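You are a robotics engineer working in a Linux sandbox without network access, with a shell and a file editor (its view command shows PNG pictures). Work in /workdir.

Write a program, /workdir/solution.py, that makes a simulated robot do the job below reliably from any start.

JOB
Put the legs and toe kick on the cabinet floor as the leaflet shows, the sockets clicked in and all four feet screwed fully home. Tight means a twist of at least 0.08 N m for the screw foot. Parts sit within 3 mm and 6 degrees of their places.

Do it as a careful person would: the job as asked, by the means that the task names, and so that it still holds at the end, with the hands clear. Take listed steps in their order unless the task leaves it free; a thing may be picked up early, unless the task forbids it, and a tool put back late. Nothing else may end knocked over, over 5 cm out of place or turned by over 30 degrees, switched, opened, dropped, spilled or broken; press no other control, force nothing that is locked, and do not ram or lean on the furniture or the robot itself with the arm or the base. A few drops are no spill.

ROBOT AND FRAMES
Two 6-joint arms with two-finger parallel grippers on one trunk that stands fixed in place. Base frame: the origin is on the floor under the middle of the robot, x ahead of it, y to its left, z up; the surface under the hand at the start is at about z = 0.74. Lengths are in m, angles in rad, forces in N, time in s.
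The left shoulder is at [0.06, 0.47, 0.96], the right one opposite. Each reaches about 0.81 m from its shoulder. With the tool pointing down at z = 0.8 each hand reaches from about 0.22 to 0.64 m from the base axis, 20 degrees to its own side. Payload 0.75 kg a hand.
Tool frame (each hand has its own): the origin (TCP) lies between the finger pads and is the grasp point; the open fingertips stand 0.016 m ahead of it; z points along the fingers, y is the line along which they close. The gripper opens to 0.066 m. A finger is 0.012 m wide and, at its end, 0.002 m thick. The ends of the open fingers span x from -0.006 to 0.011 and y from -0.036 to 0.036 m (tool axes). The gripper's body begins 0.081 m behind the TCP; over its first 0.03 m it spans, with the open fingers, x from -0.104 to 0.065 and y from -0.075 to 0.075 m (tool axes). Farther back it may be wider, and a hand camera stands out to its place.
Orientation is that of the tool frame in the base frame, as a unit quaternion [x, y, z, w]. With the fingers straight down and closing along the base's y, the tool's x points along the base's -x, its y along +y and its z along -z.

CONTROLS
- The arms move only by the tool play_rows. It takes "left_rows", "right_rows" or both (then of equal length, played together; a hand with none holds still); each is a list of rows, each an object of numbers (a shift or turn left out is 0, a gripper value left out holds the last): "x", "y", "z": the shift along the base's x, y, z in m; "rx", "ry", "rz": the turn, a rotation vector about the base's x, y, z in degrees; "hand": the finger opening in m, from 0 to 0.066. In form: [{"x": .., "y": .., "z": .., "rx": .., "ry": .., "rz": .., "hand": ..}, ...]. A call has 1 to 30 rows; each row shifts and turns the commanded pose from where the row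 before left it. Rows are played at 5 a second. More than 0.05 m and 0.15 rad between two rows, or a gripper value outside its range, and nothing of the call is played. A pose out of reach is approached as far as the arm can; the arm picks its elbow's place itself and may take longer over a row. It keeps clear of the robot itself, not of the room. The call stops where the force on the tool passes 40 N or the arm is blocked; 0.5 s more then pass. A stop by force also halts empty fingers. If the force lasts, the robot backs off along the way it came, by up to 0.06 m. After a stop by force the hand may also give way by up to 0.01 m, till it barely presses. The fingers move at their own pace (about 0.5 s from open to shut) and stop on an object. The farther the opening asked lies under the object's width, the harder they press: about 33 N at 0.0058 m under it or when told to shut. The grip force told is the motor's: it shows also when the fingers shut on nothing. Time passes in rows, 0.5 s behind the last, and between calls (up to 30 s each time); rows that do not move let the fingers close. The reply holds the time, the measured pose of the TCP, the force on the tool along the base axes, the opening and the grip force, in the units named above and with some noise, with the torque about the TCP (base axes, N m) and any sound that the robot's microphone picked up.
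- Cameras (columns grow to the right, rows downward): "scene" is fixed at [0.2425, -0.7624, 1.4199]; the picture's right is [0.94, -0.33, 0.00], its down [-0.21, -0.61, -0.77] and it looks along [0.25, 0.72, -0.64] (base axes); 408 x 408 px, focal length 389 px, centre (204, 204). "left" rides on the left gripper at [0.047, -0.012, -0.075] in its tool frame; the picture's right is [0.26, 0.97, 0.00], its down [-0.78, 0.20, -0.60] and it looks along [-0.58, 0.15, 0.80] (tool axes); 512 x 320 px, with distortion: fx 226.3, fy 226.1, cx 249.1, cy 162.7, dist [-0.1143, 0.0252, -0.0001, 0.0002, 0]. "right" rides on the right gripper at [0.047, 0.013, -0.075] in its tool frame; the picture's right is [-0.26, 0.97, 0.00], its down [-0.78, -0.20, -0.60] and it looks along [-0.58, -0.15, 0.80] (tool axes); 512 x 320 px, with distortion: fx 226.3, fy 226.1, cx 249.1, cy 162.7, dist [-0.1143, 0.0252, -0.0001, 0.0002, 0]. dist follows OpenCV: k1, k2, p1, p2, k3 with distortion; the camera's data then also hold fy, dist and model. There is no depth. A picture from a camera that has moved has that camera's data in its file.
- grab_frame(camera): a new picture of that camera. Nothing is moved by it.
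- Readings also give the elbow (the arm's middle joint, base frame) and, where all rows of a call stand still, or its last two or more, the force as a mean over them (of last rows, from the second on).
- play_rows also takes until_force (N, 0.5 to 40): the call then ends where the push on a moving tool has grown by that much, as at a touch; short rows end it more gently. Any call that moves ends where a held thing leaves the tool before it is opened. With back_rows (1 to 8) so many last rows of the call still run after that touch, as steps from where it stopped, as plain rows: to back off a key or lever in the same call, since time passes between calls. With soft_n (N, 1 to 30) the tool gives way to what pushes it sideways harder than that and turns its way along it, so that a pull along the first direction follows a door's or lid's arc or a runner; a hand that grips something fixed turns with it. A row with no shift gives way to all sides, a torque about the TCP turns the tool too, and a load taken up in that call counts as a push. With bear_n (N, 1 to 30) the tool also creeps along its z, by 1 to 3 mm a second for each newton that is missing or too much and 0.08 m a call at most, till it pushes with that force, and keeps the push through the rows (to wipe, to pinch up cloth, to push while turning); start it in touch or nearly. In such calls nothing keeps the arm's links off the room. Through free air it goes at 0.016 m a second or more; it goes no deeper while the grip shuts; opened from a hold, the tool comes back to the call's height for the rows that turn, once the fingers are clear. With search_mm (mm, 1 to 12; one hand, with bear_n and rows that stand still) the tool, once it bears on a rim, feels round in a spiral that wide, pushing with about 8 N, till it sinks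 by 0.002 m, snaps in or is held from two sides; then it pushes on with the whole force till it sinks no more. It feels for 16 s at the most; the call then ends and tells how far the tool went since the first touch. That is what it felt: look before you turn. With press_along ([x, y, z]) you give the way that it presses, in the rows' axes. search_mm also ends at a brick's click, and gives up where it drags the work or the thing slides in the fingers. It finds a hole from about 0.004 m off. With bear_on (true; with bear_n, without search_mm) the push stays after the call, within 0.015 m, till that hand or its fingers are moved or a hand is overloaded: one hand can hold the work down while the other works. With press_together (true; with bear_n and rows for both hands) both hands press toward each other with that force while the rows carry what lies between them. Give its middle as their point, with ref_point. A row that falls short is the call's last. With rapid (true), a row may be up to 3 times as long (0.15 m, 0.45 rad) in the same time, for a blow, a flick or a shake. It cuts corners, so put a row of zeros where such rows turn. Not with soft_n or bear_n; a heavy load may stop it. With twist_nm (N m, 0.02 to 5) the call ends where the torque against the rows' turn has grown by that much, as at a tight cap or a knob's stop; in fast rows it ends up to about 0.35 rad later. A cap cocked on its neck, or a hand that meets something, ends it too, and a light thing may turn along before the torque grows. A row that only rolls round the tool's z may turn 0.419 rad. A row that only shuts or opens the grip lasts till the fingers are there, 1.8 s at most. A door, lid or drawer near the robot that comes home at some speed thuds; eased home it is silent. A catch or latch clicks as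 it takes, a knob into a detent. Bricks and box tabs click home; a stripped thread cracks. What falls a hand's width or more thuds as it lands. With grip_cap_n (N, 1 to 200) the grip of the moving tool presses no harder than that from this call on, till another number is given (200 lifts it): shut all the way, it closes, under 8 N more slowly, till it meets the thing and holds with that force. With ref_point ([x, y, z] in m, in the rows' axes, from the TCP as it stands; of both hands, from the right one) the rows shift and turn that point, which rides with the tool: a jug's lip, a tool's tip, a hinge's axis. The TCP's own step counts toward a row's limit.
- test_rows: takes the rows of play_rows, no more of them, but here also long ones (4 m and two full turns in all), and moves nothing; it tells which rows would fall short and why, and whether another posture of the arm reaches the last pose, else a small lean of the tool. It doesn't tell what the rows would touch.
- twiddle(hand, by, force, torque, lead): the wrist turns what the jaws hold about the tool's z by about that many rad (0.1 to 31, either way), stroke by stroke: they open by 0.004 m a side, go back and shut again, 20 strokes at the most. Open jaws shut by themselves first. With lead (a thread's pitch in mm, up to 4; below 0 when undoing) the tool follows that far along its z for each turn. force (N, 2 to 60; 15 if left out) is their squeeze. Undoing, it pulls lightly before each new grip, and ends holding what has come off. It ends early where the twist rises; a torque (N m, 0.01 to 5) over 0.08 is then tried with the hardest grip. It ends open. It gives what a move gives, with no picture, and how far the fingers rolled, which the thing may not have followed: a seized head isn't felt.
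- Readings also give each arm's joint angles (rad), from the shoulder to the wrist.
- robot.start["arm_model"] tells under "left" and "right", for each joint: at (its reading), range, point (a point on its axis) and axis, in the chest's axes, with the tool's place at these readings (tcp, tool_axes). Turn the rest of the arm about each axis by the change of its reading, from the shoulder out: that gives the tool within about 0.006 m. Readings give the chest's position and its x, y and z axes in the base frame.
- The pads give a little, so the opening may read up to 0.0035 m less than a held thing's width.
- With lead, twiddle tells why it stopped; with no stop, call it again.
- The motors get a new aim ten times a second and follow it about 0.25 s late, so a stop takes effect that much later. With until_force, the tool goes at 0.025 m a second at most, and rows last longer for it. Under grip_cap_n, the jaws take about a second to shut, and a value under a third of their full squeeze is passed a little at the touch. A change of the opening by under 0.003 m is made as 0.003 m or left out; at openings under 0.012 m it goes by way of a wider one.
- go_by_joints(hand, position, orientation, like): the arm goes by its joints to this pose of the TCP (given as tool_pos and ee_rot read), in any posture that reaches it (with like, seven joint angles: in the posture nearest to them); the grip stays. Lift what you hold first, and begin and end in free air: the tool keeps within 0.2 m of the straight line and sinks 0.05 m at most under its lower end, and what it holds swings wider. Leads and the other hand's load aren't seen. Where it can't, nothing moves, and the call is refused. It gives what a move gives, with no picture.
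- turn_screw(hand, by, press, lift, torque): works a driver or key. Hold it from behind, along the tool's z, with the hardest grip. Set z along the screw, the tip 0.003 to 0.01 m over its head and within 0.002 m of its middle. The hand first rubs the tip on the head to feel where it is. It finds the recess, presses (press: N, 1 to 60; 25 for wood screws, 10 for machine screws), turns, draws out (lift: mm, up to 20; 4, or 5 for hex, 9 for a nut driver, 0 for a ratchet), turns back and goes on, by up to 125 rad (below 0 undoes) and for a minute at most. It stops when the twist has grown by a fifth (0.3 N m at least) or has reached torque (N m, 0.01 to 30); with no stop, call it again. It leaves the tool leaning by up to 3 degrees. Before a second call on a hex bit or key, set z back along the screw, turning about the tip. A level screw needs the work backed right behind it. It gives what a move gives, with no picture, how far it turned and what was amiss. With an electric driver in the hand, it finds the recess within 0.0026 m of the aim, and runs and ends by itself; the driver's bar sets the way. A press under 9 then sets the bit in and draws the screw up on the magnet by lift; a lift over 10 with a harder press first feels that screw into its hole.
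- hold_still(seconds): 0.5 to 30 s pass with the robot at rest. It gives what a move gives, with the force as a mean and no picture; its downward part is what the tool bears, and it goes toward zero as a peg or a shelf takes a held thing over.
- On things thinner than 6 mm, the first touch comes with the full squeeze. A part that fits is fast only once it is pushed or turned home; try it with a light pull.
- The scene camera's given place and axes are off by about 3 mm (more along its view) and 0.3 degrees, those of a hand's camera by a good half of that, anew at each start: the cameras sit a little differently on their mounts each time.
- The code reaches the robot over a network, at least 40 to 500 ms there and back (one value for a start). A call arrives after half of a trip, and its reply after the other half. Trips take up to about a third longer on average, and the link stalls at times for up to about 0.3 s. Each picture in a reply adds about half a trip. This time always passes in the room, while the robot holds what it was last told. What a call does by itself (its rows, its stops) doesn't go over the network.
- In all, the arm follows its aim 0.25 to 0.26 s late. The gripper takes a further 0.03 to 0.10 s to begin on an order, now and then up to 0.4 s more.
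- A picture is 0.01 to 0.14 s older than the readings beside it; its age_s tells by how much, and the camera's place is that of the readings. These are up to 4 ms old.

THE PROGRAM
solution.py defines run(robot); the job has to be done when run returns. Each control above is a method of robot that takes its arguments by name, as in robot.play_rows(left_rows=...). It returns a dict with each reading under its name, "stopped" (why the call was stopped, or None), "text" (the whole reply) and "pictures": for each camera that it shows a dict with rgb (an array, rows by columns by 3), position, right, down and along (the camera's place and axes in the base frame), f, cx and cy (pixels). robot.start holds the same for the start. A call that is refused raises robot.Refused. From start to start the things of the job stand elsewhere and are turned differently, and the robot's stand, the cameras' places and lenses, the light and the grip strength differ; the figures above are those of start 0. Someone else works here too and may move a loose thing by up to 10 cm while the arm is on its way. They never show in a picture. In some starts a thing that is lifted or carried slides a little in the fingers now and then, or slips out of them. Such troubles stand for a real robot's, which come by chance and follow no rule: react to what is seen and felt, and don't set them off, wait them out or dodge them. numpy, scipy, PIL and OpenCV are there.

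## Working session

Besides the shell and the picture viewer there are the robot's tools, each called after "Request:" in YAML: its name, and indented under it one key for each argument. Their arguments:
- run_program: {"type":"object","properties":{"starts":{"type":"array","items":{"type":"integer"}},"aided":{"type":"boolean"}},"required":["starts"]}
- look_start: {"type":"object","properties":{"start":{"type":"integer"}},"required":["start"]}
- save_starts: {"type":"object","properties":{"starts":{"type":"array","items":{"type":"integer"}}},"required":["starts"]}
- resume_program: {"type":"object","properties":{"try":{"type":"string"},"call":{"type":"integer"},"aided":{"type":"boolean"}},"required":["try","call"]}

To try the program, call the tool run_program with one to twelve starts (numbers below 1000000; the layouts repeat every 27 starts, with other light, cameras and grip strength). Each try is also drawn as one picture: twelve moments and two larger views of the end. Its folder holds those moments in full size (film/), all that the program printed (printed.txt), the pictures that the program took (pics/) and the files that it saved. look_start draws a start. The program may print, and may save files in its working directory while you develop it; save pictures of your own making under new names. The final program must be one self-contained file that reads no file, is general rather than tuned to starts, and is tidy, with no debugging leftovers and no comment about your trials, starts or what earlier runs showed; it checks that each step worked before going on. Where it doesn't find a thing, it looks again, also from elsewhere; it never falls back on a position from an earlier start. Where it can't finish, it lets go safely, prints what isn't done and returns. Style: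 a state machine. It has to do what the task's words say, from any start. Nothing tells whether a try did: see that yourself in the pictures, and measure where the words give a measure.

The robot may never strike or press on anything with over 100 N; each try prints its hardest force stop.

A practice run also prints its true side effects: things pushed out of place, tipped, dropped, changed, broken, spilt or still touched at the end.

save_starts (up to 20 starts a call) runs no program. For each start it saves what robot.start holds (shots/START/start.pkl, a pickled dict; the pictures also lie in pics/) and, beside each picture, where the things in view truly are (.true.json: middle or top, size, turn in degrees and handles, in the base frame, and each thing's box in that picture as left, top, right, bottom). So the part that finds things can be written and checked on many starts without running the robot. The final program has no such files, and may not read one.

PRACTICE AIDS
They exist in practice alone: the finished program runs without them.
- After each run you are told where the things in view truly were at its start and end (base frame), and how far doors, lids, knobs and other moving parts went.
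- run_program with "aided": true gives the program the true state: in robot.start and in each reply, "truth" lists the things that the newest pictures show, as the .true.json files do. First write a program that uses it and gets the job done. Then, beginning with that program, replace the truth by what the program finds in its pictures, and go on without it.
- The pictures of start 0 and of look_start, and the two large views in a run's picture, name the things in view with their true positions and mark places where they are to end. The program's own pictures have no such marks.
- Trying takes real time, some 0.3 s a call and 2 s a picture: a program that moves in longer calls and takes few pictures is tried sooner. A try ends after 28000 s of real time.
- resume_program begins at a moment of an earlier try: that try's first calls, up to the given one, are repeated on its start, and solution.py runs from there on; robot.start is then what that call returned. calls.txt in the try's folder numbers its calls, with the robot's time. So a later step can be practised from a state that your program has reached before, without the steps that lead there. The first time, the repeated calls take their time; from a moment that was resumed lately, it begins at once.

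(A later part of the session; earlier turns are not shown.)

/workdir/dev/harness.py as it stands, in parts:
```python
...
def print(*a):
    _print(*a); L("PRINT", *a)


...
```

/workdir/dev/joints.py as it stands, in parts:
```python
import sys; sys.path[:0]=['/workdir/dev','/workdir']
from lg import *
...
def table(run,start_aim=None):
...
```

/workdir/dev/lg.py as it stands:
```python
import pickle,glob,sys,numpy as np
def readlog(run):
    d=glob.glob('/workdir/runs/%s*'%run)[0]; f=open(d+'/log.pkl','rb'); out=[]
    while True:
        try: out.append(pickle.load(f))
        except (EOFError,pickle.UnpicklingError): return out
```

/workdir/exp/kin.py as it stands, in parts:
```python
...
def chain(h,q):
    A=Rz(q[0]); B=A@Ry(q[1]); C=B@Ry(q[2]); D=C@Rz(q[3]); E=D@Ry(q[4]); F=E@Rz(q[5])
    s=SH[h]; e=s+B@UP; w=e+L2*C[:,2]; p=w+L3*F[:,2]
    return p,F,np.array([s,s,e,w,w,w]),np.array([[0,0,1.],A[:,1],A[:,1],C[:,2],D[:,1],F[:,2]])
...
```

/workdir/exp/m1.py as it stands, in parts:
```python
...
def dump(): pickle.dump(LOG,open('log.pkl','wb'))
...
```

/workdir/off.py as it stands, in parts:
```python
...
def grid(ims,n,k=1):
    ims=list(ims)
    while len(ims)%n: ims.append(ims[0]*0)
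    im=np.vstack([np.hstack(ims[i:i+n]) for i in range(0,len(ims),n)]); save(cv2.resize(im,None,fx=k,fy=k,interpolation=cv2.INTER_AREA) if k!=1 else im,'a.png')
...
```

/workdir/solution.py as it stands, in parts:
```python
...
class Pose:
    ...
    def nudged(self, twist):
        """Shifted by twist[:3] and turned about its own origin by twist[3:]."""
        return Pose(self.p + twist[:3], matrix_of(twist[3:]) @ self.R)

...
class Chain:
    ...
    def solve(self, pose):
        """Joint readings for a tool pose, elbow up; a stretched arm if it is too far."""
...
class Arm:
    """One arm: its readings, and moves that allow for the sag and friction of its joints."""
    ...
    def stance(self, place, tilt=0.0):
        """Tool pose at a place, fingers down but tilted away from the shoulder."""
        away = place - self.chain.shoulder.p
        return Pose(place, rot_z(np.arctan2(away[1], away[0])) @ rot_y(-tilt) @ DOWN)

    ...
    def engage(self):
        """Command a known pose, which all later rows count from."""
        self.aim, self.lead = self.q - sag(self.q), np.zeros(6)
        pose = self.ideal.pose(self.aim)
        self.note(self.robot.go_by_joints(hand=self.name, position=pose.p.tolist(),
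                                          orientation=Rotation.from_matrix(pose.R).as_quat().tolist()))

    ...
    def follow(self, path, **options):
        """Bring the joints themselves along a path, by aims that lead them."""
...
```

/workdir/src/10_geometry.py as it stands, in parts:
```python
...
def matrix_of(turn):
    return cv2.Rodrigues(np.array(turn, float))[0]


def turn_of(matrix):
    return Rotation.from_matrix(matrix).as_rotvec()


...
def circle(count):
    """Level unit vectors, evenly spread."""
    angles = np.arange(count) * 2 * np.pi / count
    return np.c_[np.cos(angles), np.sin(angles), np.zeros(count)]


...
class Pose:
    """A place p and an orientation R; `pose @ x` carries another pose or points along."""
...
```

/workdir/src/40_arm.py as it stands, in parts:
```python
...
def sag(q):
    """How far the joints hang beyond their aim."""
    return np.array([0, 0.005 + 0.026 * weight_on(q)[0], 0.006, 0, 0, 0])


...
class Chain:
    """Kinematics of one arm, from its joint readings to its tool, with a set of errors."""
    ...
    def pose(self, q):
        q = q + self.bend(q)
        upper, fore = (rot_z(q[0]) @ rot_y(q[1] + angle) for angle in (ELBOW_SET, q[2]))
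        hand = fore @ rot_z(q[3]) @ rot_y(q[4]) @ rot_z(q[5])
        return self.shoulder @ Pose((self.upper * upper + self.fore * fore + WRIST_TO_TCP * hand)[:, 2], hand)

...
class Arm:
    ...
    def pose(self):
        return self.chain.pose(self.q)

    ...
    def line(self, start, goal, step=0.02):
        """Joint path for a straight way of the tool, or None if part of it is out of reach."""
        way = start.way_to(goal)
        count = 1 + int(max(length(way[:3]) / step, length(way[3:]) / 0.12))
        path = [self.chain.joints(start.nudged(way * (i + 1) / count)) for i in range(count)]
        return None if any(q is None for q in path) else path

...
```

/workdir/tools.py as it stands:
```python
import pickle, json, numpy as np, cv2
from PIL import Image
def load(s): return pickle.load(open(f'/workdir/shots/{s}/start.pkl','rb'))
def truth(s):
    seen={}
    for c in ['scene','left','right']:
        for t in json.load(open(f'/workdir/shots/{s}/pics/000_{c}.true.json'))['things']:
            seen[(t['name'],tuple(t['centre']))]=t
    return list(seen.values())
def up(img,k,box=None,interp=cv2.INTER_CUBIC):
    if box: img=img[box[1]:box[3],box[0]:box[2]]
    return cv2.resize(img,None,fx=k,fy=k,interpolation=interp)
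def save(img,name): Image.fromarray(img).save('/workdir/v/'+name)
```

```bash
cd /workdir && grep -v "^ *#.* p \[" runs/023_start1/log.txt | cut -c1-130 | head -150; grep -c stopped runs/023_start1/log.txt
```

```text
STEP SOCKETS call 122 t0 cpu0
> pick L socket@<[681.8 313.4 738.8] y0.0 l0.0> <[681.8 313.4 773.8] y165.0 l15.0> #122
  =fit_part#124 <[681.9 313.5 738.8] y0.0 l0.0> share 0.67 n 61
  > approach L <[681.9 313.5 773.8] y165.0 l15.0> #124
    =settle#126 0.0014151423659368029
> set_down L <[330. -30. 793.] y105.0 l15.0> <[330. -30. 758.] y0.0 l0.0> #128
  =fit_carried#131 <[ 9.7  0.3 33.6] y164.6 l13.0>
  =settle#133 0.0008051153283991782
STEP SOCKETS call 136 t341 cpu0
> pick R socket@<[330. -30. 758.] y0.0 l0.0> <[330. -30. 793.] y-120.0 l0.0> #136
  =fit_part#139 <[331.  -30.8 757.6] y0.0 l0.0> share 0.75 n 67
  > approach R <[331.  -30.8 792.6] y-120.0 l0.0> #139
    =settle#144 0.0009491648970435503
> insert R 1 #146
  =fit_carried#148 <[-1.9 -0.5 33.8] y-120.5 l3.4>
  =fit_floor#148 <[415.1  34.  740.1] y-92.8 l0.1> share 0.99 n 93
  =settle#152 0.0006401985503507646
  > push_home R <[359.4 -73.  782. ] y-123.1 l3.4> #153
    = True
  > check_seated R socket 1 #157
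    =fit_floor#158 <[415.7  35.4 739.8] y-92.8 l0.1> share 0.99 n 110
    =fit_part#158 <[360.7 -71.8 746.5] y-92.8 l0.1> share 0.74 n 66
    = <[360.5 -72.1 747.8] y-92.8 l0.1>
STEP SOCKETS call 158 t378 cpu1
> lead_floor R 1 <[110. -50.  43.] y-30.0 l0.0> [8] #158
  =fit_floor#160 <[415.5  35.1 739.6] y-92.8 l0.0> share 0.97 n 118
  > approach R <[360.2 -72.4 782.6] y-122.8 l0.0> #160
    =settle#164 0.0008545106136137143
  =fit_floor#170 <[389.1 -17.6 750.6] y-105.4 l4.2> share 0.22 n 56
  =fit_floor#170 <[373.1  -6.  739.7] y-96.6 l0.2> share 0.62 n 145
  =fit_floor#170 <[372.9  -6.  739.4] y-96.6 l0.1> share 0.62 n 145
  =fit_floor#170 <[372.7  -6.  739. ] y-96.6 l0.4> share 0.64 n 148
  =fit_floor#170 <[372.7  -6.  739.1] y-96.6 l0.4> share 0.64 n 148
  =fit_floor#170 <[361.1  -4.2 752.7] y-92.4 l5.7> share 0.31 n 62
  =fit_floor#170 <[351.8   2.5 744.2] y-86.9 l5.7> share 0.26 n 51
  =fit_floor#170 <[345.1   3.9 742.3] y-82.2 l5.5> share 0.21 n 41
  =fit_floor#170 <[330.7   9.9 750. ] y-74.2 l0.6> share 0.17 n 35
  =fit_floor#170 <[373.   -6.  739.6] y-96.6 l0.1> share 0.99 n 120
STEP SOCKETS call 170 t394 cpu2
> pick L socket@<[404.7 449.9 739.2] y0.0 l0.0> <[404.7 449.9 774.2] y180.0 l0.0> #170
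  =fit_part#173 <[405.3 449.8 739.2] y0.0 l0.0> share 0.73 n 65
  > approach L <[405.3 449.8 774.2] y180.0 l0.0> #173
    =settle#177 0.001098112016675968
> set_down L <[285. -15. 793.] y105.0 l0.0> <[285. -15. 758.] y0.0 l0.0> #179
  =fit_carried#182 <[ 0.1  0.5 36.2] y179.7 l2.8>
  =settle#185 0.0009052652937692037
STEP SOCKETS call 188 t430 cpu2
> pick R socket@<[285. -15. 758.] y0.0 l0.0> <[285. -15. 793.] y-120.0 l0.0> #188
  =fit_part#192 <[286.6 -14.3 758.1] y0.0 l0.0> share 0.72 n 65
  > approach R <[286.6 -14.3 793.1] y-120.0 l0.0> #192
    =settle#194 0.0006261742842053038
> insert R 3 #196
  =fit_carried#199 <[-0.4 -0.7 37.6] y-120.1 l4.3>
  =fit_floor#199 <[372.1  -6.5 740. ] y-96.5 l0.1> share 0.97 n 83
  =settle#203 0.0008761318238768951
  > push_home R <[ 439.8 -128.2  785.3] y-66.6 l4.3> #204
    = True
  > check_seated R socket 3 #209
    =fit_floor#210 <[372.8  -7.2 739.6] y-96.5 l0.1> share 0.99 n 117
    =fit_part#210 <[ 439.6 -125.2  746.2] y-96.5 l0.1> share 0.76 n 69
    = <[ 439.7 -125.7  747.5] y-96.5 l0.1>
STEP LEGS call 210 t471 cpu2
> pick R leg@<[ 372.8 -224.9  739.2] y0.0 l0.0> <[ 372.8 -224.9  809.2] y-150.0 l0.0> #210
  =fit_part#213 <[ 373.  -224.4  737.6] y0.0 l0.0> share 0.72 n 98
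  > approach R <[ 373.  -224.4  807.6] y-150.0 l0.0> #213
    =settle#215 0.0006763094211545469
> insert R 3 #217
  =fit_carried#220 <[ 5.3  0.7 67.9] y-150.1 l3.1>
  =fit_floor#220 <[373.1  -7.2 740.2] y-96.6 l0.1> share 0.99 n 105
  =settle#226 0.003902925953600058
  > push_home R <[ 438.7 -124.1  831.5] y-66.6 l3.0> #227
    = False
  =fit_carried#231 <[-5.4  0.8 68.9] y-150.1 l4.9>
  =fit_floor#231 <[374.5  -5.8 739.9] y-96.4 l0.1> share 1.00 n 101
  =settle#233 0.00045070301598100764
  > push_home R <[ 440.9 -124.2  832. ] y-67.1 l4.9> #234
    = True
  > check_seated R leg 3 #238
    =fit_floor#239 <[374.8  -4.8 739.5] y-96.1 l0.0> share 0.93 n 150
    =fit_part#239 <[ 442.  -123.3  761.8] y-96.1 l0.0> share 0.45 n 61
    = <[ 442.7 -122.7  762.5] y-96.1 l0.0>
STEP LEGS call 239 t518 cpu3
> pick L leg@<[433.6 316.6 739.3] y0.0 l0.0> <[433.6 316.6 809.3] y150.0 l0.0> #239
  =fit_part#243 <[434.1 316.  737.4] y0.0 l0.0> share 0.61 n 82
  > approach L <[434.1 316.  807.4] y150.0 l0.0> #243
    =settle#245 0.0011753491534333203
> insert L 2 #247
  =fit_carried#250 <[ 0.2 -0.3 70.4] y150.0 l0.6>
  =fit_floor#250 <[375.2  -5.2 739.6] y-96.1 l0.1> share 0.99 n 98
  =settle#256 0.0017155096235301594
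  > push_home L <[466.6  96.2 832.8] y53.8 l0.7> #257
    = True
  > check_seated L leg 2 #261
    =fit_floor#262 <[374.7  -4.7 740.1] y-96.0 l0.1> share 0.98 n 147
    =fit_part#262 <[466.1  95.8 760.3] y-96.0 l0.1> share 0.57 n 78
    = <[465.8  96.3 763.3] y-96.0 l0.1>
STEP LEGS call 262 t560 cpu4
> pick R leg@<[ 620.3 -186.1  738.7] y0.0 l0.0> <[ 620.3 -186.1  808.7] y-135.0 l15.0> #262
  =fit_part#267 <[ 620.6 -184.4  736.7] y0.0 l0.0> share 0.94 n 127
  > approach R <[ 620.6 -184.4  806.7] y-135.0 l15.0> #267
    =settle#269 0.0003632218721640771
> set_down R <[285. -30. 828.] y-120.0 l15.0> <[285. -30. 758.] y0.0 l0.0> #271
  =fit_carried#274 <[17.9 -0.1 65.9] y-134.3 l14.5>
  =settle#275 0.0009433211615316551
STEP LEGS call 278 t597 cpu4
> pick R leg@<[285. -30. 758.] y0.0 l0.0> <[285. -30. 828.] y-120.0 l0.0> #278
  =fit_part#280 <[283.9 -30.9 755.8] y0.0 l0.0> share 0.91 n 123
  > approach R <[283.9 -30.9 825.8] y-120.0 l0.0> #280
    =settle#282 0.0011677119486802835
> insert R 1 #284
  =fit_carried#286 <[ 6.1  0.2 67. ] y-119.8 l2.9>
  =fit_floor#286 <[375.1  -4.5 739.7] y-96.0 l0.1> share 0.98 n 107
  =settle#292 0.00161854206066737
  > push_home R <[ 315.1 -106.1  830. ] y-125.7 l2.9> #293
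    = False
  =fit_carried#297 <[13.   1.5 65.2] y-119.4 l10.5>
  =fit_floor#297 <[375.1  -4.6 739.7] y-96.1 l0.1> share 0.99 n 101
  =settle#299 0.0007899143488850309
  > push_home R <[ 314.2 -107.6  829.3] y-125.8 l10.4> #300
    = True
  > check_seated R leg 1 #304
    =fit_floor#305 <[374.9  -5.2 739.6] y-96.0 l0.0> share 0.99 n 132
    =fit_part#305 <[ 314.3 -108.2  760.8] y-96.0 l0.0> share 0.62 n 84
    = <[ 313.6 -109.3  762.6] y-96.0 l0.0>
STEP LEGS call 305 t634 cpu5
> pick L leg@<[704.  189.5 738.8] y0.0 l0.0> <[704.  189.5 808.8] y150.0 l35.0> #305
  =fit_part#309 <[706.3 188.6 737. ] y0.0 l0.0> share 0.95 n 116
  > approach L <[706.3 188.6 807. ] y150.0 l35.0> #309
    =settle#311 0.0005757603960307091
> set_down L <[300.  30. 828.] y105.0 l35.0> <[300.  30. 758.] y0.0 l0.0> #313
  =fit_carried#316 <[40.  -0.8 54.7] y145.6 l34.9>
  =settle#318 0.001652167266212509
STEP LEGS call 321 t669 cpu5
> pick L leg@<[300.  30. 758.] y0.0 l0.0> <[300.  30. 828.] y120.0 l0.0> #321
  =fit_part#323 <[299.7  28.4 755.5] y0.0 l0.0> share 0.96 n 130
  > approach L <[299.7  28.4 825.5] y120.0 l0.0> #323
    =settle#326 0.001394164539596562
> insert L 0 #328
  =fit_carried#330 <[-0.9  0.2 66.3] y120.3 l0.3>
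  =fit_floor#330 <[375.2  -5.3 739.8] y-96.0 l0.0> share 0.98 n 103
  =settle#332 0.0006757065372596554
  > push_home L <[336.7 109.9 829.1] y114.4 l0.3> #333
    = True
  > check_seated L leg 0 #337
    =fit_floor#338 <[375.4  -5.2 739.7] y-96.0 l0.1> share 0.98 n 125
    =fit_part#338 <[337.7 109.1 760.2] y-96.0 l0.1> share 0.57 n 78
    = <[337.3 109.5 762.6] y-96.0 l0.1>
STEP KICK call 338 t697 cpu5
> pick_kick L <[-60.   0.  70.] y-6.7 l40.7> <[-60.   0.  70.] y-0.0 l40.0> #338
  > approach L <[600.   82.6 810. ] y-96.2 l40.7> #343
1
```

```bash
cd /workdir && awk '/STEP KICK/{c++} c>=1' runs/023_start1/log.txt | grep -v "^ *#.* p \[" | cut -c1-130 | grep -v "fit_floor\|> watch_kick\|  = <" | head -70; sed -n '/> insert R 3 #217/,/check_seated/p' runs/023_start1/log.txt | cut -c1-130;  python dev/joints.py 023 218 228
```

```text
STEP KICK call 338 t697 cpu5
> pick_kick L <[-60.   0.  70.] y-6.7 l40.7> <[-60.   0.  70.] y-0.0 l40.0> #338
  > approach L <[600.   82.6 810. ] y-96.2 l40.7> #343
    =settle#346 0.0004981681434632762
> stand_kick L <[490. 330. 740.] y-90.0 l0.0> #348
  =settle#353 0.0009545580310966099
STEP KICK call 356 t744 cpu14
> pick_kick L <[ 0.  0. 70.] y180.0 l0.0> <[ 0.  0. 70.] y180.0 l0.0> #356
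  > approach L <[489.6 328.6 810. ] y90.4 l0.0> #361
    =settle#365 0.0006353753249720787
> hang_kick L #367
    =fit_held_kick#374 <[291.8   2.  829.4] y-95.8 l2.1> share 0.94 n 219
  =settle#376 0.0006639954329787672
    =fit_held_kick#380 <[290.8   2.9 813.4] y-96.1 l0.9> share 0.88 n 188
  =settle#385 0.0007944794746981207
    =fit_held_kick#389 <[289.3   3.3 810.4] y-96.0 l0.4> share 0.86 n 184
    =fit_held_kick#391 <[293.3   2.8 794. ] y-95.4 l2.5> share 0.88 n 95
    =fit_held_kick#396 <[287.1   0.5 815.6] y-96.2 l1.0> share 0.95 n 209
  =settle#401 0.0019394211973824077
    =fit_held_kick#405 <[290.1   2.1 811.5] y-96.0 l0.5> share 0.90 n 194
  =settle#409 0.0006001908465105578
    =fit_held_kick#413 <[289.7   4.7 808.9] y-96.3 l0.1> share 0.86 n 189
  =settle#418 0.0024673805793937603
    =fit_held_kick#422 <[291.1   5.5 810.2] y-95.9 l0.4> share 0.89 n 195
  =settle#427 0.0027290723859752027
    =fit_held_kick#429 <[288.1   0.5 797.5] y-96.1 l1.2> share 0.83 n 82
    =fit_held_kick#434 <[288.4   8.8 811.7] y-96.3 l1.0> share 0.85 n 182
  =settle#437 0.00023019801926705858
    =fit_held_kick#441 <[288.3   5.3 805.7] y-96.1 l0.4> share 0.93 n 204
  =settle#446 0.0017811833669363637
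    =fit_held_kick#450 <[289.9   0.2 814.1] y-95.9 l0.5> share 0.89 n 192
  =settle#455 0.0018763767661723312
    =fit_held_kick#459 <[289.3   4.6 806. ] y-95.3 l0.6> share 0.89 n 203
  =settle#464 0.0019911121130829924
    =fit_held_kick#466 <[289.7   3.  799.9] y-96.2 l2.4> share 0.84 n 82
    =fit_held_kick#471 <[290.1   8.4 807. ] y-96.0 l2.4> share 0.84 n 188
  =settle#476 0.0012615911286826783
    =fit_held_kick#480 <[290.4   2.5 807.9] y-95.7 l0.6> share 0.89 n 202
  =settle#485 0.0016047067186396897
    =fit_held_kick#489 <[289.1   2.5 811.5] y-96.0 l0.2> share 0.91 n 197
  =settle#494 0.001386691250617724
    =fit_held_kick#498 <[288.6   4.6 809.9] y-95.7 l0.8> share 0.88 n 193
  =settle#503 0.0015553498197858192
    =fit_held_kick#505 <[292.7  -1.3 790.4] y-96.0 l5.5> share 0.89 n 94
    =fit_held_kick#510 <[286.2   3.6 813. ] y-96.0 l0.6> share 0.93 n 202
  =settle#515 0.0012442202230094832
    =fit_held_kick#519 <[289.4   4.2 810.1] y-95.7 l0.4> share 0.90 n 199
  =settle#521 0.00042239527935030645
    =fit_held_kick#525 <[290.    4.2 809.4] y-96.1 l0.3> share 0.85 n 187
    =fit_held_kick#527 <[287.   -8.3 792.4] y-92.3 l6.2> share 0.73 n 79
    =fit_held_kick#532 <[294.3  12.8 810.9] y-98.2 l5.7> share 0.88 n 165
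  =settle#537 0.0029929959384866218
    =fit_held_kick#541 <[292.1   2.9 813.2] y-96.6 l0.8> share 0.83 n 182
  =settle#544 0.0007120557539647583
    =fit_held_kick#548 <[289.1   1.9 809.2] y-95.7 l0.6> share 0.86 n 193
  =settle#553 0.002134169909796817
    =fit_held_kick#557 <[291.   5. 811.] y-96.6 l0.8> share 0.84 n 178
  =settle#562 0.0041989813713511044
    =fit_held_kick#564 <[287.7  -3.2 793. ] y-95.5 l5.6> share 0.90 n 85
PRINT KICK: the toe kick does not go over the legs
STEP RECOVER call 565 t1100 cpu20
END call 565 t1100 cpu20
> insert R 3 #217
  #218 t493 r 30  p [ 431.8 -148.8  885.4] F [-14.5 -14.2  -2. ] M [ 11. -26.  -3.] o30.9 
  #219 t495 r 7  p [ 437.1 -138.6  884.5] F [-13.  -12.2  -0.6] M [-2. 15. -8.] o30.9 
  =fit_carried#220 <[ 5.3  0.7 67.9] y-150.1 l3.1>
  =fit_floor#220 <[373.1  -7.2 740.2] y-96.6 l0.1> share 0.99 n 105
  #221 t497 r 4  p [ 438.1 -135.   867. ] F [2.6 3.5 5.6] M [-27.  21.  -4.] o30.9 
    #222 t498 r 2  p [ 436.3 -136.6  861.6] F [-2.1 -1.8  2.7] M [ 19. -20.  -1.] o30.9 
    #223 t499 r 2  p [ 433.9 -137.2  861.4] F [-1.3 -0.5  3.7] M [ 12. -31.   1.] o30.9 
    #224 t500 r 2  p [ 436.8 -137.2  861.2] F [-9.  -8.3  1.9] M [-15.  32.   1.] o30.9 
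    #225 t501 r 2  p [ 435.  -136.7  862.1] F [-13.9 -11.6  -2.2] M [ 17. -31.  -2.] o30.9 
    #226 t502 r 2  p [ 437.8 -133.7  862.6] F [0.3 0.2 2.3] M [-4.  6.  0.] o30.9 
  =settle#226 0.003902925953600058
  #227 t504 r 9  p [ 439.2 -134.2  856.6] F [ 2.7  2.8 26.8] M [-5. 53. -2.] o30.9 
  > push_home R <[ 438.7 -124.1  831.5] y-66.6 l3.0> #227
    #228 t506 r 3  p [ 440.1 -136.5  856.1] F [-9.2 -9.2  9.7] M [ 59. -44.  -6.] o30.9 
    = False
  #229 t507 r 3  p [ 442.3 -133.5  860.8] F [-13.1 -11.9  -1.7] M [ 12. -29.   2.] o30.9 
  #230 t508 r 3  p [ 433.  -136.4  858.2] F [10.9  9.5 -4.7] M [  7. -19.   2.] o30.9 
  =fit_carried#231 <[-5.4  0.8 68.9] y-150.1 l4.9>
  =fit_floor#231 <[374.5  -5.8 739.9] y-96.4 l0.1> share 1.00 n 101
  #232 t510 r 3  p [ 439.5 -138.   866.7] F [-14.8 -15.3  -1.6] M [ 31. -15.   5.] o30.9 
    #233 t511 r 2  p [ 439.4 -137.1  865. ] F [0.3 0.2 3.8] M [-25.  23.   1.] o30.9 
  =settle#233 0.00045070301598100764
  #234 t513 r 9  p [ 439.1 -134.7  835.4] F [4.4 3.1 4.9] M [-15.  31.  -2.] o30.9 
  > push_home R <[ 440.9 -124.2  832. ] y-67.1 l4.9> #234
    #235 t514 r 3  p [ 439.4 -135.   834.2] F [-10.5 -11.5  11.1] M [ 30. -23.   2.] o30.9 
    = True
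  #236 t516 r 3  p [ 440.9 -133.1  838.3] F [-16.2 -15.6  -0.9] M [  7. -19.   0.] o30.9 
  #237 t517 r 3  p [ 441.5 -132.2  839.4] F [-14.2 -12.9   0.1] M [-7. -5.  0.] o66.0 
  #238 t518 r 4  p [ 436.1 -129.2  881.1] F [-0.1 -1.9 -8.7] M [ 16. -30.   5.] o66.0 
  > check_seated R leg 3 #238
218 30 daim [   69.2   248.5  -593.8     9.9   358.  -1246. ] dq [   61.   215.  -595.     9.   365. -1246.] off [ 5.2 11.7  5.1 -1.2 -2.8  3.3] st1 19 
219 7 daim [   7.7   37.4  -65.8    0.    26.4 -148.7] dq [   9.   39.  -66.    0.   26. -147.] off [ 3.8 10.6  5.3 -1.2 -2.4  1.7] st1 20 
221 4 daim [-14.6   4.3  67.6  39.3 -97.  -23.6] dq [-11.   8.  47.  37. -85. -24.] off [  0.2   6.8  25.9   1.2 -14.3   2.1] st1 20 
222 2 daim [ 0.   2.8  9.3  1.8 -3.7 -0. ] dq [  0.   2.  14.   0. -12.   0.] off [ 0.2  7.6 21.2  2.9 -6.   2.1] st1 20 
223 2 daim [ 0.   0.  -0.   1.7 10.9  0. ] dq [ 0.  0.  1.  7. 10.  0.] off [ 0.2  7.6 20.2 -2.3 -5.1  2.1] st1 20 
224 2 daim [ -0.   -0.  -13.9 -10.4 -13.9  -0. ] dq [  0.   2.   0. -11. -12.   0.] off [ 0.2  5.6  6.3 -1.7 -7.   2.1] st1 20 
225 2 daim [ 0.   0.  -2.1 11.6 12.3 -0. ] dq [ 0.  0. -5.  7. 12.  0.] off [ 0.2  5.6  9.3  2.9 -6.6  2.1] st1 20 
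226 2 daim [  0.   -0.   -0.   -0.  -12.2   0. ] dq [  0.   0.  -2.   4. -16.  -2.] off [ 0.2  5.6 11.3 -1.1 -2.8  4.1] st1 20 
227 9 daim [  0.   37.2  46.6  -8.6 -62.9  -1.6] dq [ -2.   0.  20.  -2. -35.  -4.] off [  2.2  42.8  37.9  -7.7 -30.7   6.4] st1 20 
228 3 daim [ -2.   -6.6 -23.   -3.4  39.6  -4.1] dq [-1.  5. -7. -9. 13.  2.] off [ 1.2 31.3 21.8 -2.1 -4.1  0.4] st1 20 
```

```bash
cd /workdir && cat > /tmp/t.py <<'EOF'
import sys; sys.path[:0]=['/workdir/dev','/workdir']
from joints import *
T=[e for r in sys.argv[1:] for e in table(r)]
ims=[]
for j in range(6):
    im=np.full((400,400,3),255,np.uint8); k=5 if j in(1,2) else 9
    cv2.line(im,(0,200),(400,200),(200,200,200)); cv2.line(im,(200,0),(200,400),(200,200,200)); cv2.line(im,(0,400),(400,0),(200,200,200))
    for t in range(-40,41,10): cv2.line(im,(200+t*k,195),(200+t*k,205),(0,0,0))
    last={}
    for e in T:
        da=(e['aim']-e['a0'])[j]*1e3; dq=(e['q']-e['q0'])[j]*1e3
        if e['rows']==2 and not e['stop'] and e['a'] in last:
            same=last[e['a']]*da>0
            cv2.circle(im,(int(200+da*k),int(200-(dq+np.random.uniform(-.3,.3))*k)),2,(0,0,255) if same else (255,0,0),-1)
        if abs(da)>1: last[e['a']]=np.sign(da)
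    cv2.putText(im,'j%d'%j,(5,20),0,.6,(0,0,0)); ims.append(im)
grid(ims,3)
EOF
python /tmp/t.py 021 023
```

```text
(no output)
```

View /workdir/v/a.png

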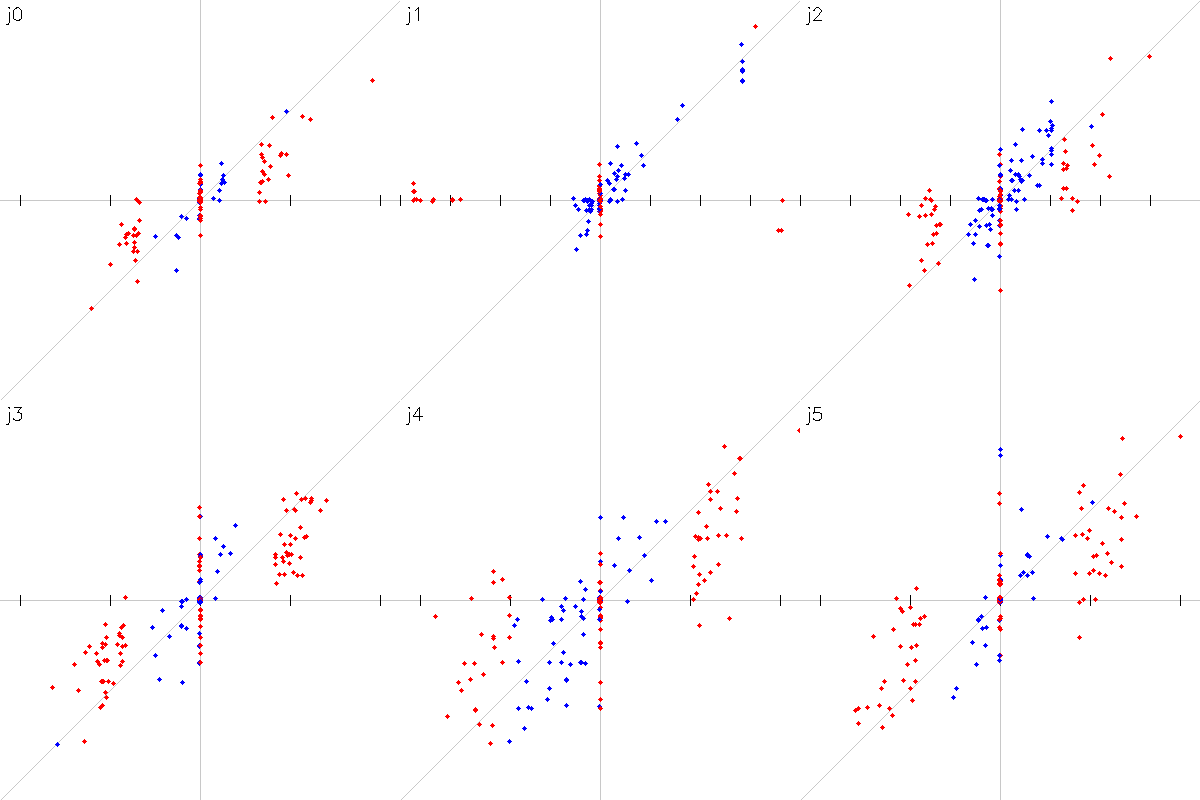

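```bash
cd /workdir && cat src/10*.py src/20*.py src/40*.py > solution.py && cat >> solution.py <<'EOF'
import pickle
def run(robot):
    a=Arm(robot,'left'); Arm(robot,'right'); a.engage()
    a.follow([a.chain.solve(a.stance(np.array([.42,.16,.9])))],rest=2)
    out=[]
    def go(tag,rows):
        r=robot.play_rows(left_rows=rows); out.append((tag,rows,r['left_joint angles'],r['left_tool_pos'],r['left_ee_rot'],r['left_contact_force'],r['left_moment']))
    for i in range(4): go('zero',[{'x':0.}]*2)
    for key,st in (('rz',.1),('ry',.1),('x',.0003),('z',-.0003)):
        for i in range(24): go(key,[{key:st},{'x':0.}])
    for i in range(12): go('back',[{'rz':.5*(-1)**i},{'x':0.}])
    pickle.dump(out,open('out.pkl','wb'))
EOF
```

```text
(no output)
```

Request:
run_program:
  starts: [1]
  aided: true

```text
start 1: the program ran to its end; ended at 119 s after 114 calls; force stops 0; side effects: none; picture: runs/024_start1/film.png
truly, at the start (base frame, m): cabinet floor middle [0.411, 0.032, 0.749], turned -94.0 degrees; cabinet leg middle [0.43, 0.315, 0.782], turned -47.0 degrees; cabinet leg middle [0.7, 0.186, 0.782], turned 9.0 degrees; cabinet leg middle [0.364, -0.226, 0.782], turned -89.0 degrees; cabinet leg middle [0.612, -0.189, 0.782], turned 178.0 degrees; toe kick middle [0.621, 0.02, 0.781], turned -90.0 degrees; leg socket middle [0.353, 0.32, 0.76], turned -18.0 degrees; leg socket middle [0.402, 0.449, 0.76], turned -118.0 degrees; leg socket middle [0.549, 0.245, 0.76], turned -70.0 degrees; leg socket middle [0.678, 0.31, 0.76], turned 173.0 degrees; screw foot middle [0.38, -0.36, 0.757], turned -117.0 degrees; screw foot middle [0.463, -0.224, 0.757], turned 177.0 degrees; screw foot middle [0.298, -0.313, 0.757], turned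 -62.0 degrees; screw foot middle [0.539, -0.234, 0.757], turned 169.0 degrees
truly, at the end (base frame, m): cabinet floor middle [0.411, 0.032, 0.749], turned -94.0 degrees; cabinet leg middle [0.43, 0.315, 0.782], turned -47.0 degrees; cabinet leg middle [0.7, 0.186, 0.782], turned 9.0 degrees; cabinet leg middle [0.364, -0.226, 0.782], turned -89.0 degrees; cabinet leg middle [0.612, -0.189, 0.782], turned 178.0 degrees; toe kick middle [0.621, 0.02, 0.781], turned -90.0 degrees; leg socket middle [0.353, 0.32, 0.76], turned -18.0 degrees; leg socket middle [0.402, 0.449, 0.76], turned -118.0 degrees; leg socket middle [0.549, 0.245, 0.76], turned -70.0 degrees; leg socket middle [0.678, 0.31, 0.76], turned 173.0 degrees; screw foot middle [0.38, -0.36, 0.757], turned -117.0 degrees; screw foot middle [0.463, -0.224, 0.757], turned 177.0 degrees; screw foot middle [0.298, -0.313, 0.757], turned -62.0 degrees; screw foot middle [0.539, -0.234, 0.757], turned 169.0 degrees
```

```bash
cd /workdir && python - <<'EOF'
import pickle,numpy as np
o=pickle.load(open('runs/024_start1/out.pkl','rb')); q0=np.array(o[0][2]); p0=np.array(o[0][3])
import itertools
for tag,g in itertools.groupby(o,key=lambda e:e[0]):
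    g=list(g); Q=np.round((np.array([e[2] for e in g])-q0)[:,[0,1,3,4,5,6]]*1e3).astype(int)
    print(tag)
    for j in range(6): print(' j%d'%j,' '.join('%3d'%v for v in Q[:,j]))
    for j in range(3): print(' F%d'%j,' '.join('%3d'%round(e[5][j]) for e in g))
EOF
```

```text
zero
 j0   0   0   0   0
 j1   0   2   2   2
 j2   0  -1  -1  -1
 j3   0   0   0   0
 j4   0   0   0   0
 j5   0   0   0   0
 F0 -12 -12 -11 -10
 F1  11   9   8   9
 F2   1   0   1   1
rz
 j0   0   0   0   0  -2  -2  -2  -2  -2  -2  -2  -2  -2  -2  -2  -2  -2  -2  -2  -4  -4  -4  -4  -4
 j1   2   2   2   4   4   4   4   4   4   4   5   5   5   5   5   5   5   5   5   5   5   7   7   7
 j2  -3  -3  -3  -3  -3  -5  -5  -5  -5  -5  -3  -3  -3  -3  -3  -3  -3  -3  -3  -1  -1  -3  -3  -3
 j3   0   0   0   0   0  -1  -1  -1  -1  -1  -1  -1  -1  -1  -1  -1  -1  -1  -1  -1  -1  -1  -1  -1
 j4  -2  -2  -2  -4  -4   2   2   2  -2  -2  -2  -2  -2  -2  -2  -4  -4  -4  -4  -4  -4  -4  -5  -5
 j5   0   0   0  -2  -2   4   4   4   5   5   5   5   7   7  19  19  19  19  19  23  23  23  26  26
 F0 -10  -9  -8  -1  -2  -9  -9  -9   3   2   2   2  -5  -4  -3  -2   3   4   2  -3  -3  -2  -5  -4
 F1   8   6   6   1   0   7   8   6  -4  -2  -3  -2   5   4   1   2  -3  -3  -2   3   3   2   4   3
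 F2   1   2   1   3   4  -1   0   0   5   3   4   4   1   1   2   2   4   4   3   2   2   1   1   1
ry
 j0  -4  -4  -4  -4  -4  -4  -5  -5  -5  -5  -5  -5  -7  -9  -9 -11 -11 -11 -11 -11 -11 -12 -12 -12
 j1   7   7   7   7   9   9   9   9  11  11  12  12  12  12  14  14  14  14  16  16  16  18  18  23
 j2  -5  -5  -7  -7  -8  -8 -10 -12 -12 -14 -17 -17 -19 -19 -19 -21 -21 -24 -24 -26 -26 -26 -26 -36
 j3   2   2   2   2   2   2   4   7   7   7  11  11  12  14  14  16  16  19  19  19  19  21  21  26
 j4   2   2   2   2   2   2   9  12  12  14  17  17  21  21  21  26  26  31  31  31  31  31  31  47
 j5  28  28  28  28  28  28  30  30  30  30  30  30  28  26  26  25  25  25  25  25  25  25  25  23
 F0 -14 -13 -13 -12 -12 -10 -15 -14 -15 -15 -16 -14 -13 -10  -9 -14  -8 -16 -14 -13  -4 -11 -12 -17
 F1  12  11  10  10   9   8  12  12  13  12  13  12  10   8   6  12   6  14  11  11   4   9  10  13
 F2  -2  -2  -3  -1  -1  -1  -2  -2  -1  -2  -2  -1  -1  -1  -1  -2   1  -3  -2  -1   2   0  -1  -2
x
 j0 -12 -12 -14 -14 -14 -16 -16 -16 -18 -18 -18 -18 -18 -18 -19 -19 -19 -19 -19 -19 -21 -21 -21 -21
 j1  25  25  26  26  26  26  28  32  32  32  32  35  35  35  35  37  37  37  37  37  39  39  39  40
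 j2 -38 -40 -41 -41 -43 -45 -45 -47 -48 -48 -50 -50 -52 -54 -57 -57 -59 -59 -61 -62 -62 -64 -64 -66
 j3  26  26  26  26  26  26  26  26  26  26  26  26  26  26  26  26  26  26  26  26  26  26  26  26
 j4  47  47  49  49  51  51  51  52  52  52  52  52  52  52  56  56  56  58  58  58  59  59  59  59
 j5  23  23  23  23  19  19  18  18  18  18  16  16  16  16  16  16  16  14  14  14  14  14  14  14
 F0 -15 -15 -16 -15 -16 -16 -15 -15 -14 -12 -14 -16 -14 -16 -15 -14 -14 -16 -15 -13 -17 -15 -14 -13
 F1  12  11  12  12  13  11  12  13  11  10  12  13  11  13  12  12  11  13  11  11  13  12  11  10
 F2  -1  -2  -2  -2  -2  -2  -2  -2  -1   0  -1  -1  -1  -2  -3  -1  -2  -2  -2  -1  -2  -2  -2  -2
z
 j0 -23 -23 -23 -23 -23 -25 -25 -25 -25 -25 -25 -25 -25 -25 -25 -25 -25 -25 -25 -25 -25 -25 -25 -25
 j1  40  40  40  42  46  46  46  46  46  47  47  47  47  49  51  51  53  53  53  53  53  53  53  54
 j2 -66 -66 -68 -68 -68 -69 -69 -69 -69 -69 -69 -69 -71 -71 -71 -71 -71 -71 -69 -68 -68 -68 -68 -68
 j3  26  26  28  28  28  28  28  28  28  28  28  28  28  28  28  28  28  28  28  28  28  28  28  28
 j4  59  59  59  59  59  59  59  59  59  59  58  58  56  56  56  54  52  52  49  49  49  49  47  47
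 j5  12  12  12  12  12  11  11  11  11  11  11  11  11  11  11  11  11  11  11  11  11  11  11  11
 F0  -8  -9  -7  -8 -15 -12 -11  -6  -5  -4  -4  -7  -7  -7  -7  -6  -1   0   6   4  -2  -2   1   0
 F1   7   6   6   7  12   9   8   5   4   2   1   6   6   6   5   5   0   0  -4  -4   2   2   0   0
 F2   1   2   3   2  -1  -1   0   2   2   2   4   2   3   1   1   3   5   4   5   5   3   4   4   4
back
 j0 -25 -25 -25 -25 -25 -25 -25 -25 -25 -25 -25 -25
 j1  54  54  54  54  54  54  56  56  56  56  56  56
 j2 -66 -66 -66 -66 -66 -66 -66 -64 -64 -62 -62 -61
 j3  28  28  28  28  28  28  28  28  28  28  28  28
 j4  47  47  45  45  45  45  45  40  40  38  38  38
 j5  11  11  11  11  11  11  12  12  12  12  12   5
 F0   0  -1  -1  -2   0   0   0   0   1   6   5   4
 F1   0   2   1   2  -1   1   0  -1   0  -5  -5  -4
 F2   4   4   4   4   3   3   4   4   3   4   3   3
```

```bash
cd /workdir && cat > /tmp/t.py <<'EOF'
import sys; sys.path[:0]=['/workdir/dev','/workdir']
from joints import *
T=[e for r in ('021','023') for e in table(r) if (r=='023' or e['n']<125)]
T=[e for e in T if not e['stop'] and e['rows']>=2 and abs(e['F'][2])<12 and e['q'][2]>.75]
print(len(T))
C={'left':Chain(1),'right':Chain(-1)}
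def rq(x,u): return np.round(x/u)*u
def cands():
    for u in(.02,.01,.005):
        yield 'quat%g'%u,lambda R,u=u:Rotation.from_quat(rq(Rotation.from_matrix(R).as_quat(),u)).as_matrix()
        yield 'mat%g'%u,lambda R,u=u:Rotation.from_matrix(rq(R,u)).as_matrix()
    for u in(.02,.01,np.radians(1),np.radians(.5)):
        yield 'rv%g'%u,lambda R,u=u:matrix_of(rq(turn_of(R),u))
        for o in('xyz','XYZ','zxy','yxz'): yield o+'%g'%u,lambda R,u=u,o=o:Rotation.from_euler(o,rq(Rotation.from_matrix(R).as_euler(o),u)).as_matrix()
res=np.array([(e['aim']-e['q']) for e in T]); dq=np.array([e['q']-e['q0'] for e in T])
for name,f in cands():
    E=[]
    for e in T:
        c=C[e['a']]; P=c.pose(e['aim']); E.append(c.solve(Pose(P.p,f(P.R)))-e['aim'])
    E=np.array(E); r=[]
    for j in(3,4,5):
        m=abs(dq[:,j])>.003; y=res[m,j]-np.sign(dq[m,j])*.003; y=np.clip(y-np.median(y),-.012,.012); r.append(np.corrcoef(y,E[m,j])[0,1])
    if min(r)<-.12: print(name,np.round(np.array(r)*100))
for j in(0,3,4,5):
    m=abs(dq[:,j])>.003; y=res[m,j]*np.sign(dq[m,j]); print(j,np.percentile(y,[5,25,50,75,95])*1e3)
EOF
python /tmp/t.py
```

```text
413
quat0.01 [-12.  -1. -14.]
quat0.005 [ -6.  -5. -12.]
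xyz0.01 [-20.  -2.  -9.]
xyz0.00872665 [ -8.  -3. -21.]
0 [-1.4  0.9  3.2  5.  10.3]
3 [-3.9  0.   2.2  4.8 11. ]
4 [-7.6 -0.9  2.6  5.9 11.8]
5 [-7.5 -0.4  3.1  6.4 14.1]
```

```bash
cd /workdir && cat src/10*.py src/20*.py src/40*.py > solution.py && cat >> solution.py <<'EOF'
import pickle
def run(robot):
    a=Arm(robot,'left'); Arm(robot,'right'); a.engage()
    a.follow([a.chain.solve(a.stance(np.array([.42,.16,.9])))],rest=2)
    out=[]; cmd=[a.ideal.pose(a.aim)]
    def go(tag,w,n=1):
        w=np.array(w,float); rows=[dict(zip(("x", "y", "z", "rx", "ry", "rz"), np.r_[w[:3], np.degrees(w[3:])].tolist()))]*n+[{'x':0.}]
        r=robot.play_rows(left_rows=rows)
        for i in range(n): cmd[0]=cmd[0].nudged(w)
        out.append((tag,a.ideal.solve(cmd[0]),r['left_joint angles'],r['left_tool_pos'],r['left_ee_rot'],r['left_contact_force'],r['left_moment'],cmd[0].p,cmd[0].R))
    for i in range(90): go('rz',[0,0,0,0,0,.003])
    for i in range(60): go('y',[.0006,.0008,0,0,0,0])
    for i in range(60): go('x',[-.0008,.0006,0,0,0,0])
    for i in range(60): go('tilt',[0,0,0,.0015,.0025,0])
    pickle.dump(out,open('out.pkl','wb'))
EOF
```

```text
(no output)
```

Request:
run_program:
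  starts: [1]
  aided: true

```text
start 1: the program ran to its end; ended at 283 s after 272 calls; force stops 0; side effects: none; picture: runs/025_start1/film.png
truly, at the start (base frame, m): cabinet floor middle [0.411, 0.032, 0.749], turned -94.0 degrees; cabinet leg middle [0.43, 0.315, 0.782], turned -47.0 degrees; cabinet leg middle [0.7, 0.186, 0.782], turned 9.0 degrees; cabinet leg middle [0.364, -0.226, 0.782], turned -89.0 degrees; cabinet leg middle [0.612, -0.189, 0.782], turned 178.0 degrees; toe kick middle [0.621, 0.02, 0.781], turned -90.0 degrees; leg socket middle [0.353, 0.32, 0.76], turned -18.0 degrees; leg socket middle [0.402, 0.449, 0.76], turned -118.0 degrees; leg socket middle [0.549, 0.245, 0.76], turned -70.0 degrees; leg socket middle [0.678, 0.31, 0.76], turned 173.0 degrees; screw foot middle [0.38, -0.36, 0.757], turned -117.0 degrees; screw foot middle [0.463, -0.224, 0.757], turned 177.0 degrees; screw foot middle [0.298, -0.313, 0.757], turned -62.0 degrees; screw foot middle [0.539, -0.234, 0.757], turned 169.0 degrees
truly, at the end (base frame, m): cabinet floor middle [0.411, 0.032, 0.749], turned -94.0 degrees; cabinet leg middle [0.43, 0.315, 0.782], turned -47.0 degrees; cabinet leg middle [0.7, 0.186, 0.782], turned 9.0 degrees; cabinet leg middle [0.364, -0.226, 0.782], turned -89.0 degrees; cabinet leg middle [0.612, -0.189, 0.782], turned 178.0 degrees; toe kick middle [0.621, 0.02, 0.781], turned -90.0 degrees; leg socket middle [0.353, 0.32, 0.76], turned -18.0 degrees; leg socket middle [0.402, 0.449, 0.76], turned -118.0 degrees; leg socket middle [0.549, 0.245, 0.76], turned -70.0 degrees; leg socket middle [0.678, 0.31, 0.76], turned 173.0 degrees; screw foot middle [0.38, -0.36, 0.757], turned -117.0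 degrees; screw foot middle [0.463, -0.224, 0.757], turned 177.0 degrees; screw foot middle [0.298, -0.313, 0.757], turned -62.0 degrees; screw foot middle [0.539, -0.234, 0.757], turned 169.0 degrees
```

```bash
cd /workdir && cat > /tmp/t.py <<'EOF'
import sys; sys.path[:0]=['/workdir/dev','/workdir']
from off import *
o=pickle.load(open('runs/025_start1/out.pkl','rb'))
A=np.array([e[1] for e in o]); Q=np.array([e[2] for e in o])[:,[0,1,3,4,5,6]]*[-1,1,1,-1,1,-1]; F=np.array([e[5] for e in o]); M=np.array([e[6] for e in o])
D=(A+np.array([sag(q) for q in Q])-Q)*1e3
S=[('off%d'%j,D[:,j],2.5) for j in range(6)]+[('Fx',F[:,0],2),('Fz',F[:,2],4),('Mx',M[:,0]*100,.9),('Mz',M[:,2]*100,2)]
im=np.full((len(S)*110,1380,3),255,np.uint8)
for i,(n,y,k) in enumerate(S):
    cv2.line(im,(0,i*110+55),(1380,i*110+55),(200,200,200)); cv2.putText(im,n,(2,i*110+15),0,.5,(0,0,0))
    cv2.polylines(im,[np.c_[np.arange(len(y))*5+20,i*110+55-y*k].astype(np.int32)],False,(200,0,0),1,cv2.LINE_AA)
for x in(90,150,210): cv2.line(im,(x*5+18,0),(x*5+18,2000),(0,0,255))
save(im,'a.png')
EOF
python /tmp/t.py
```

```text
(no output)
```

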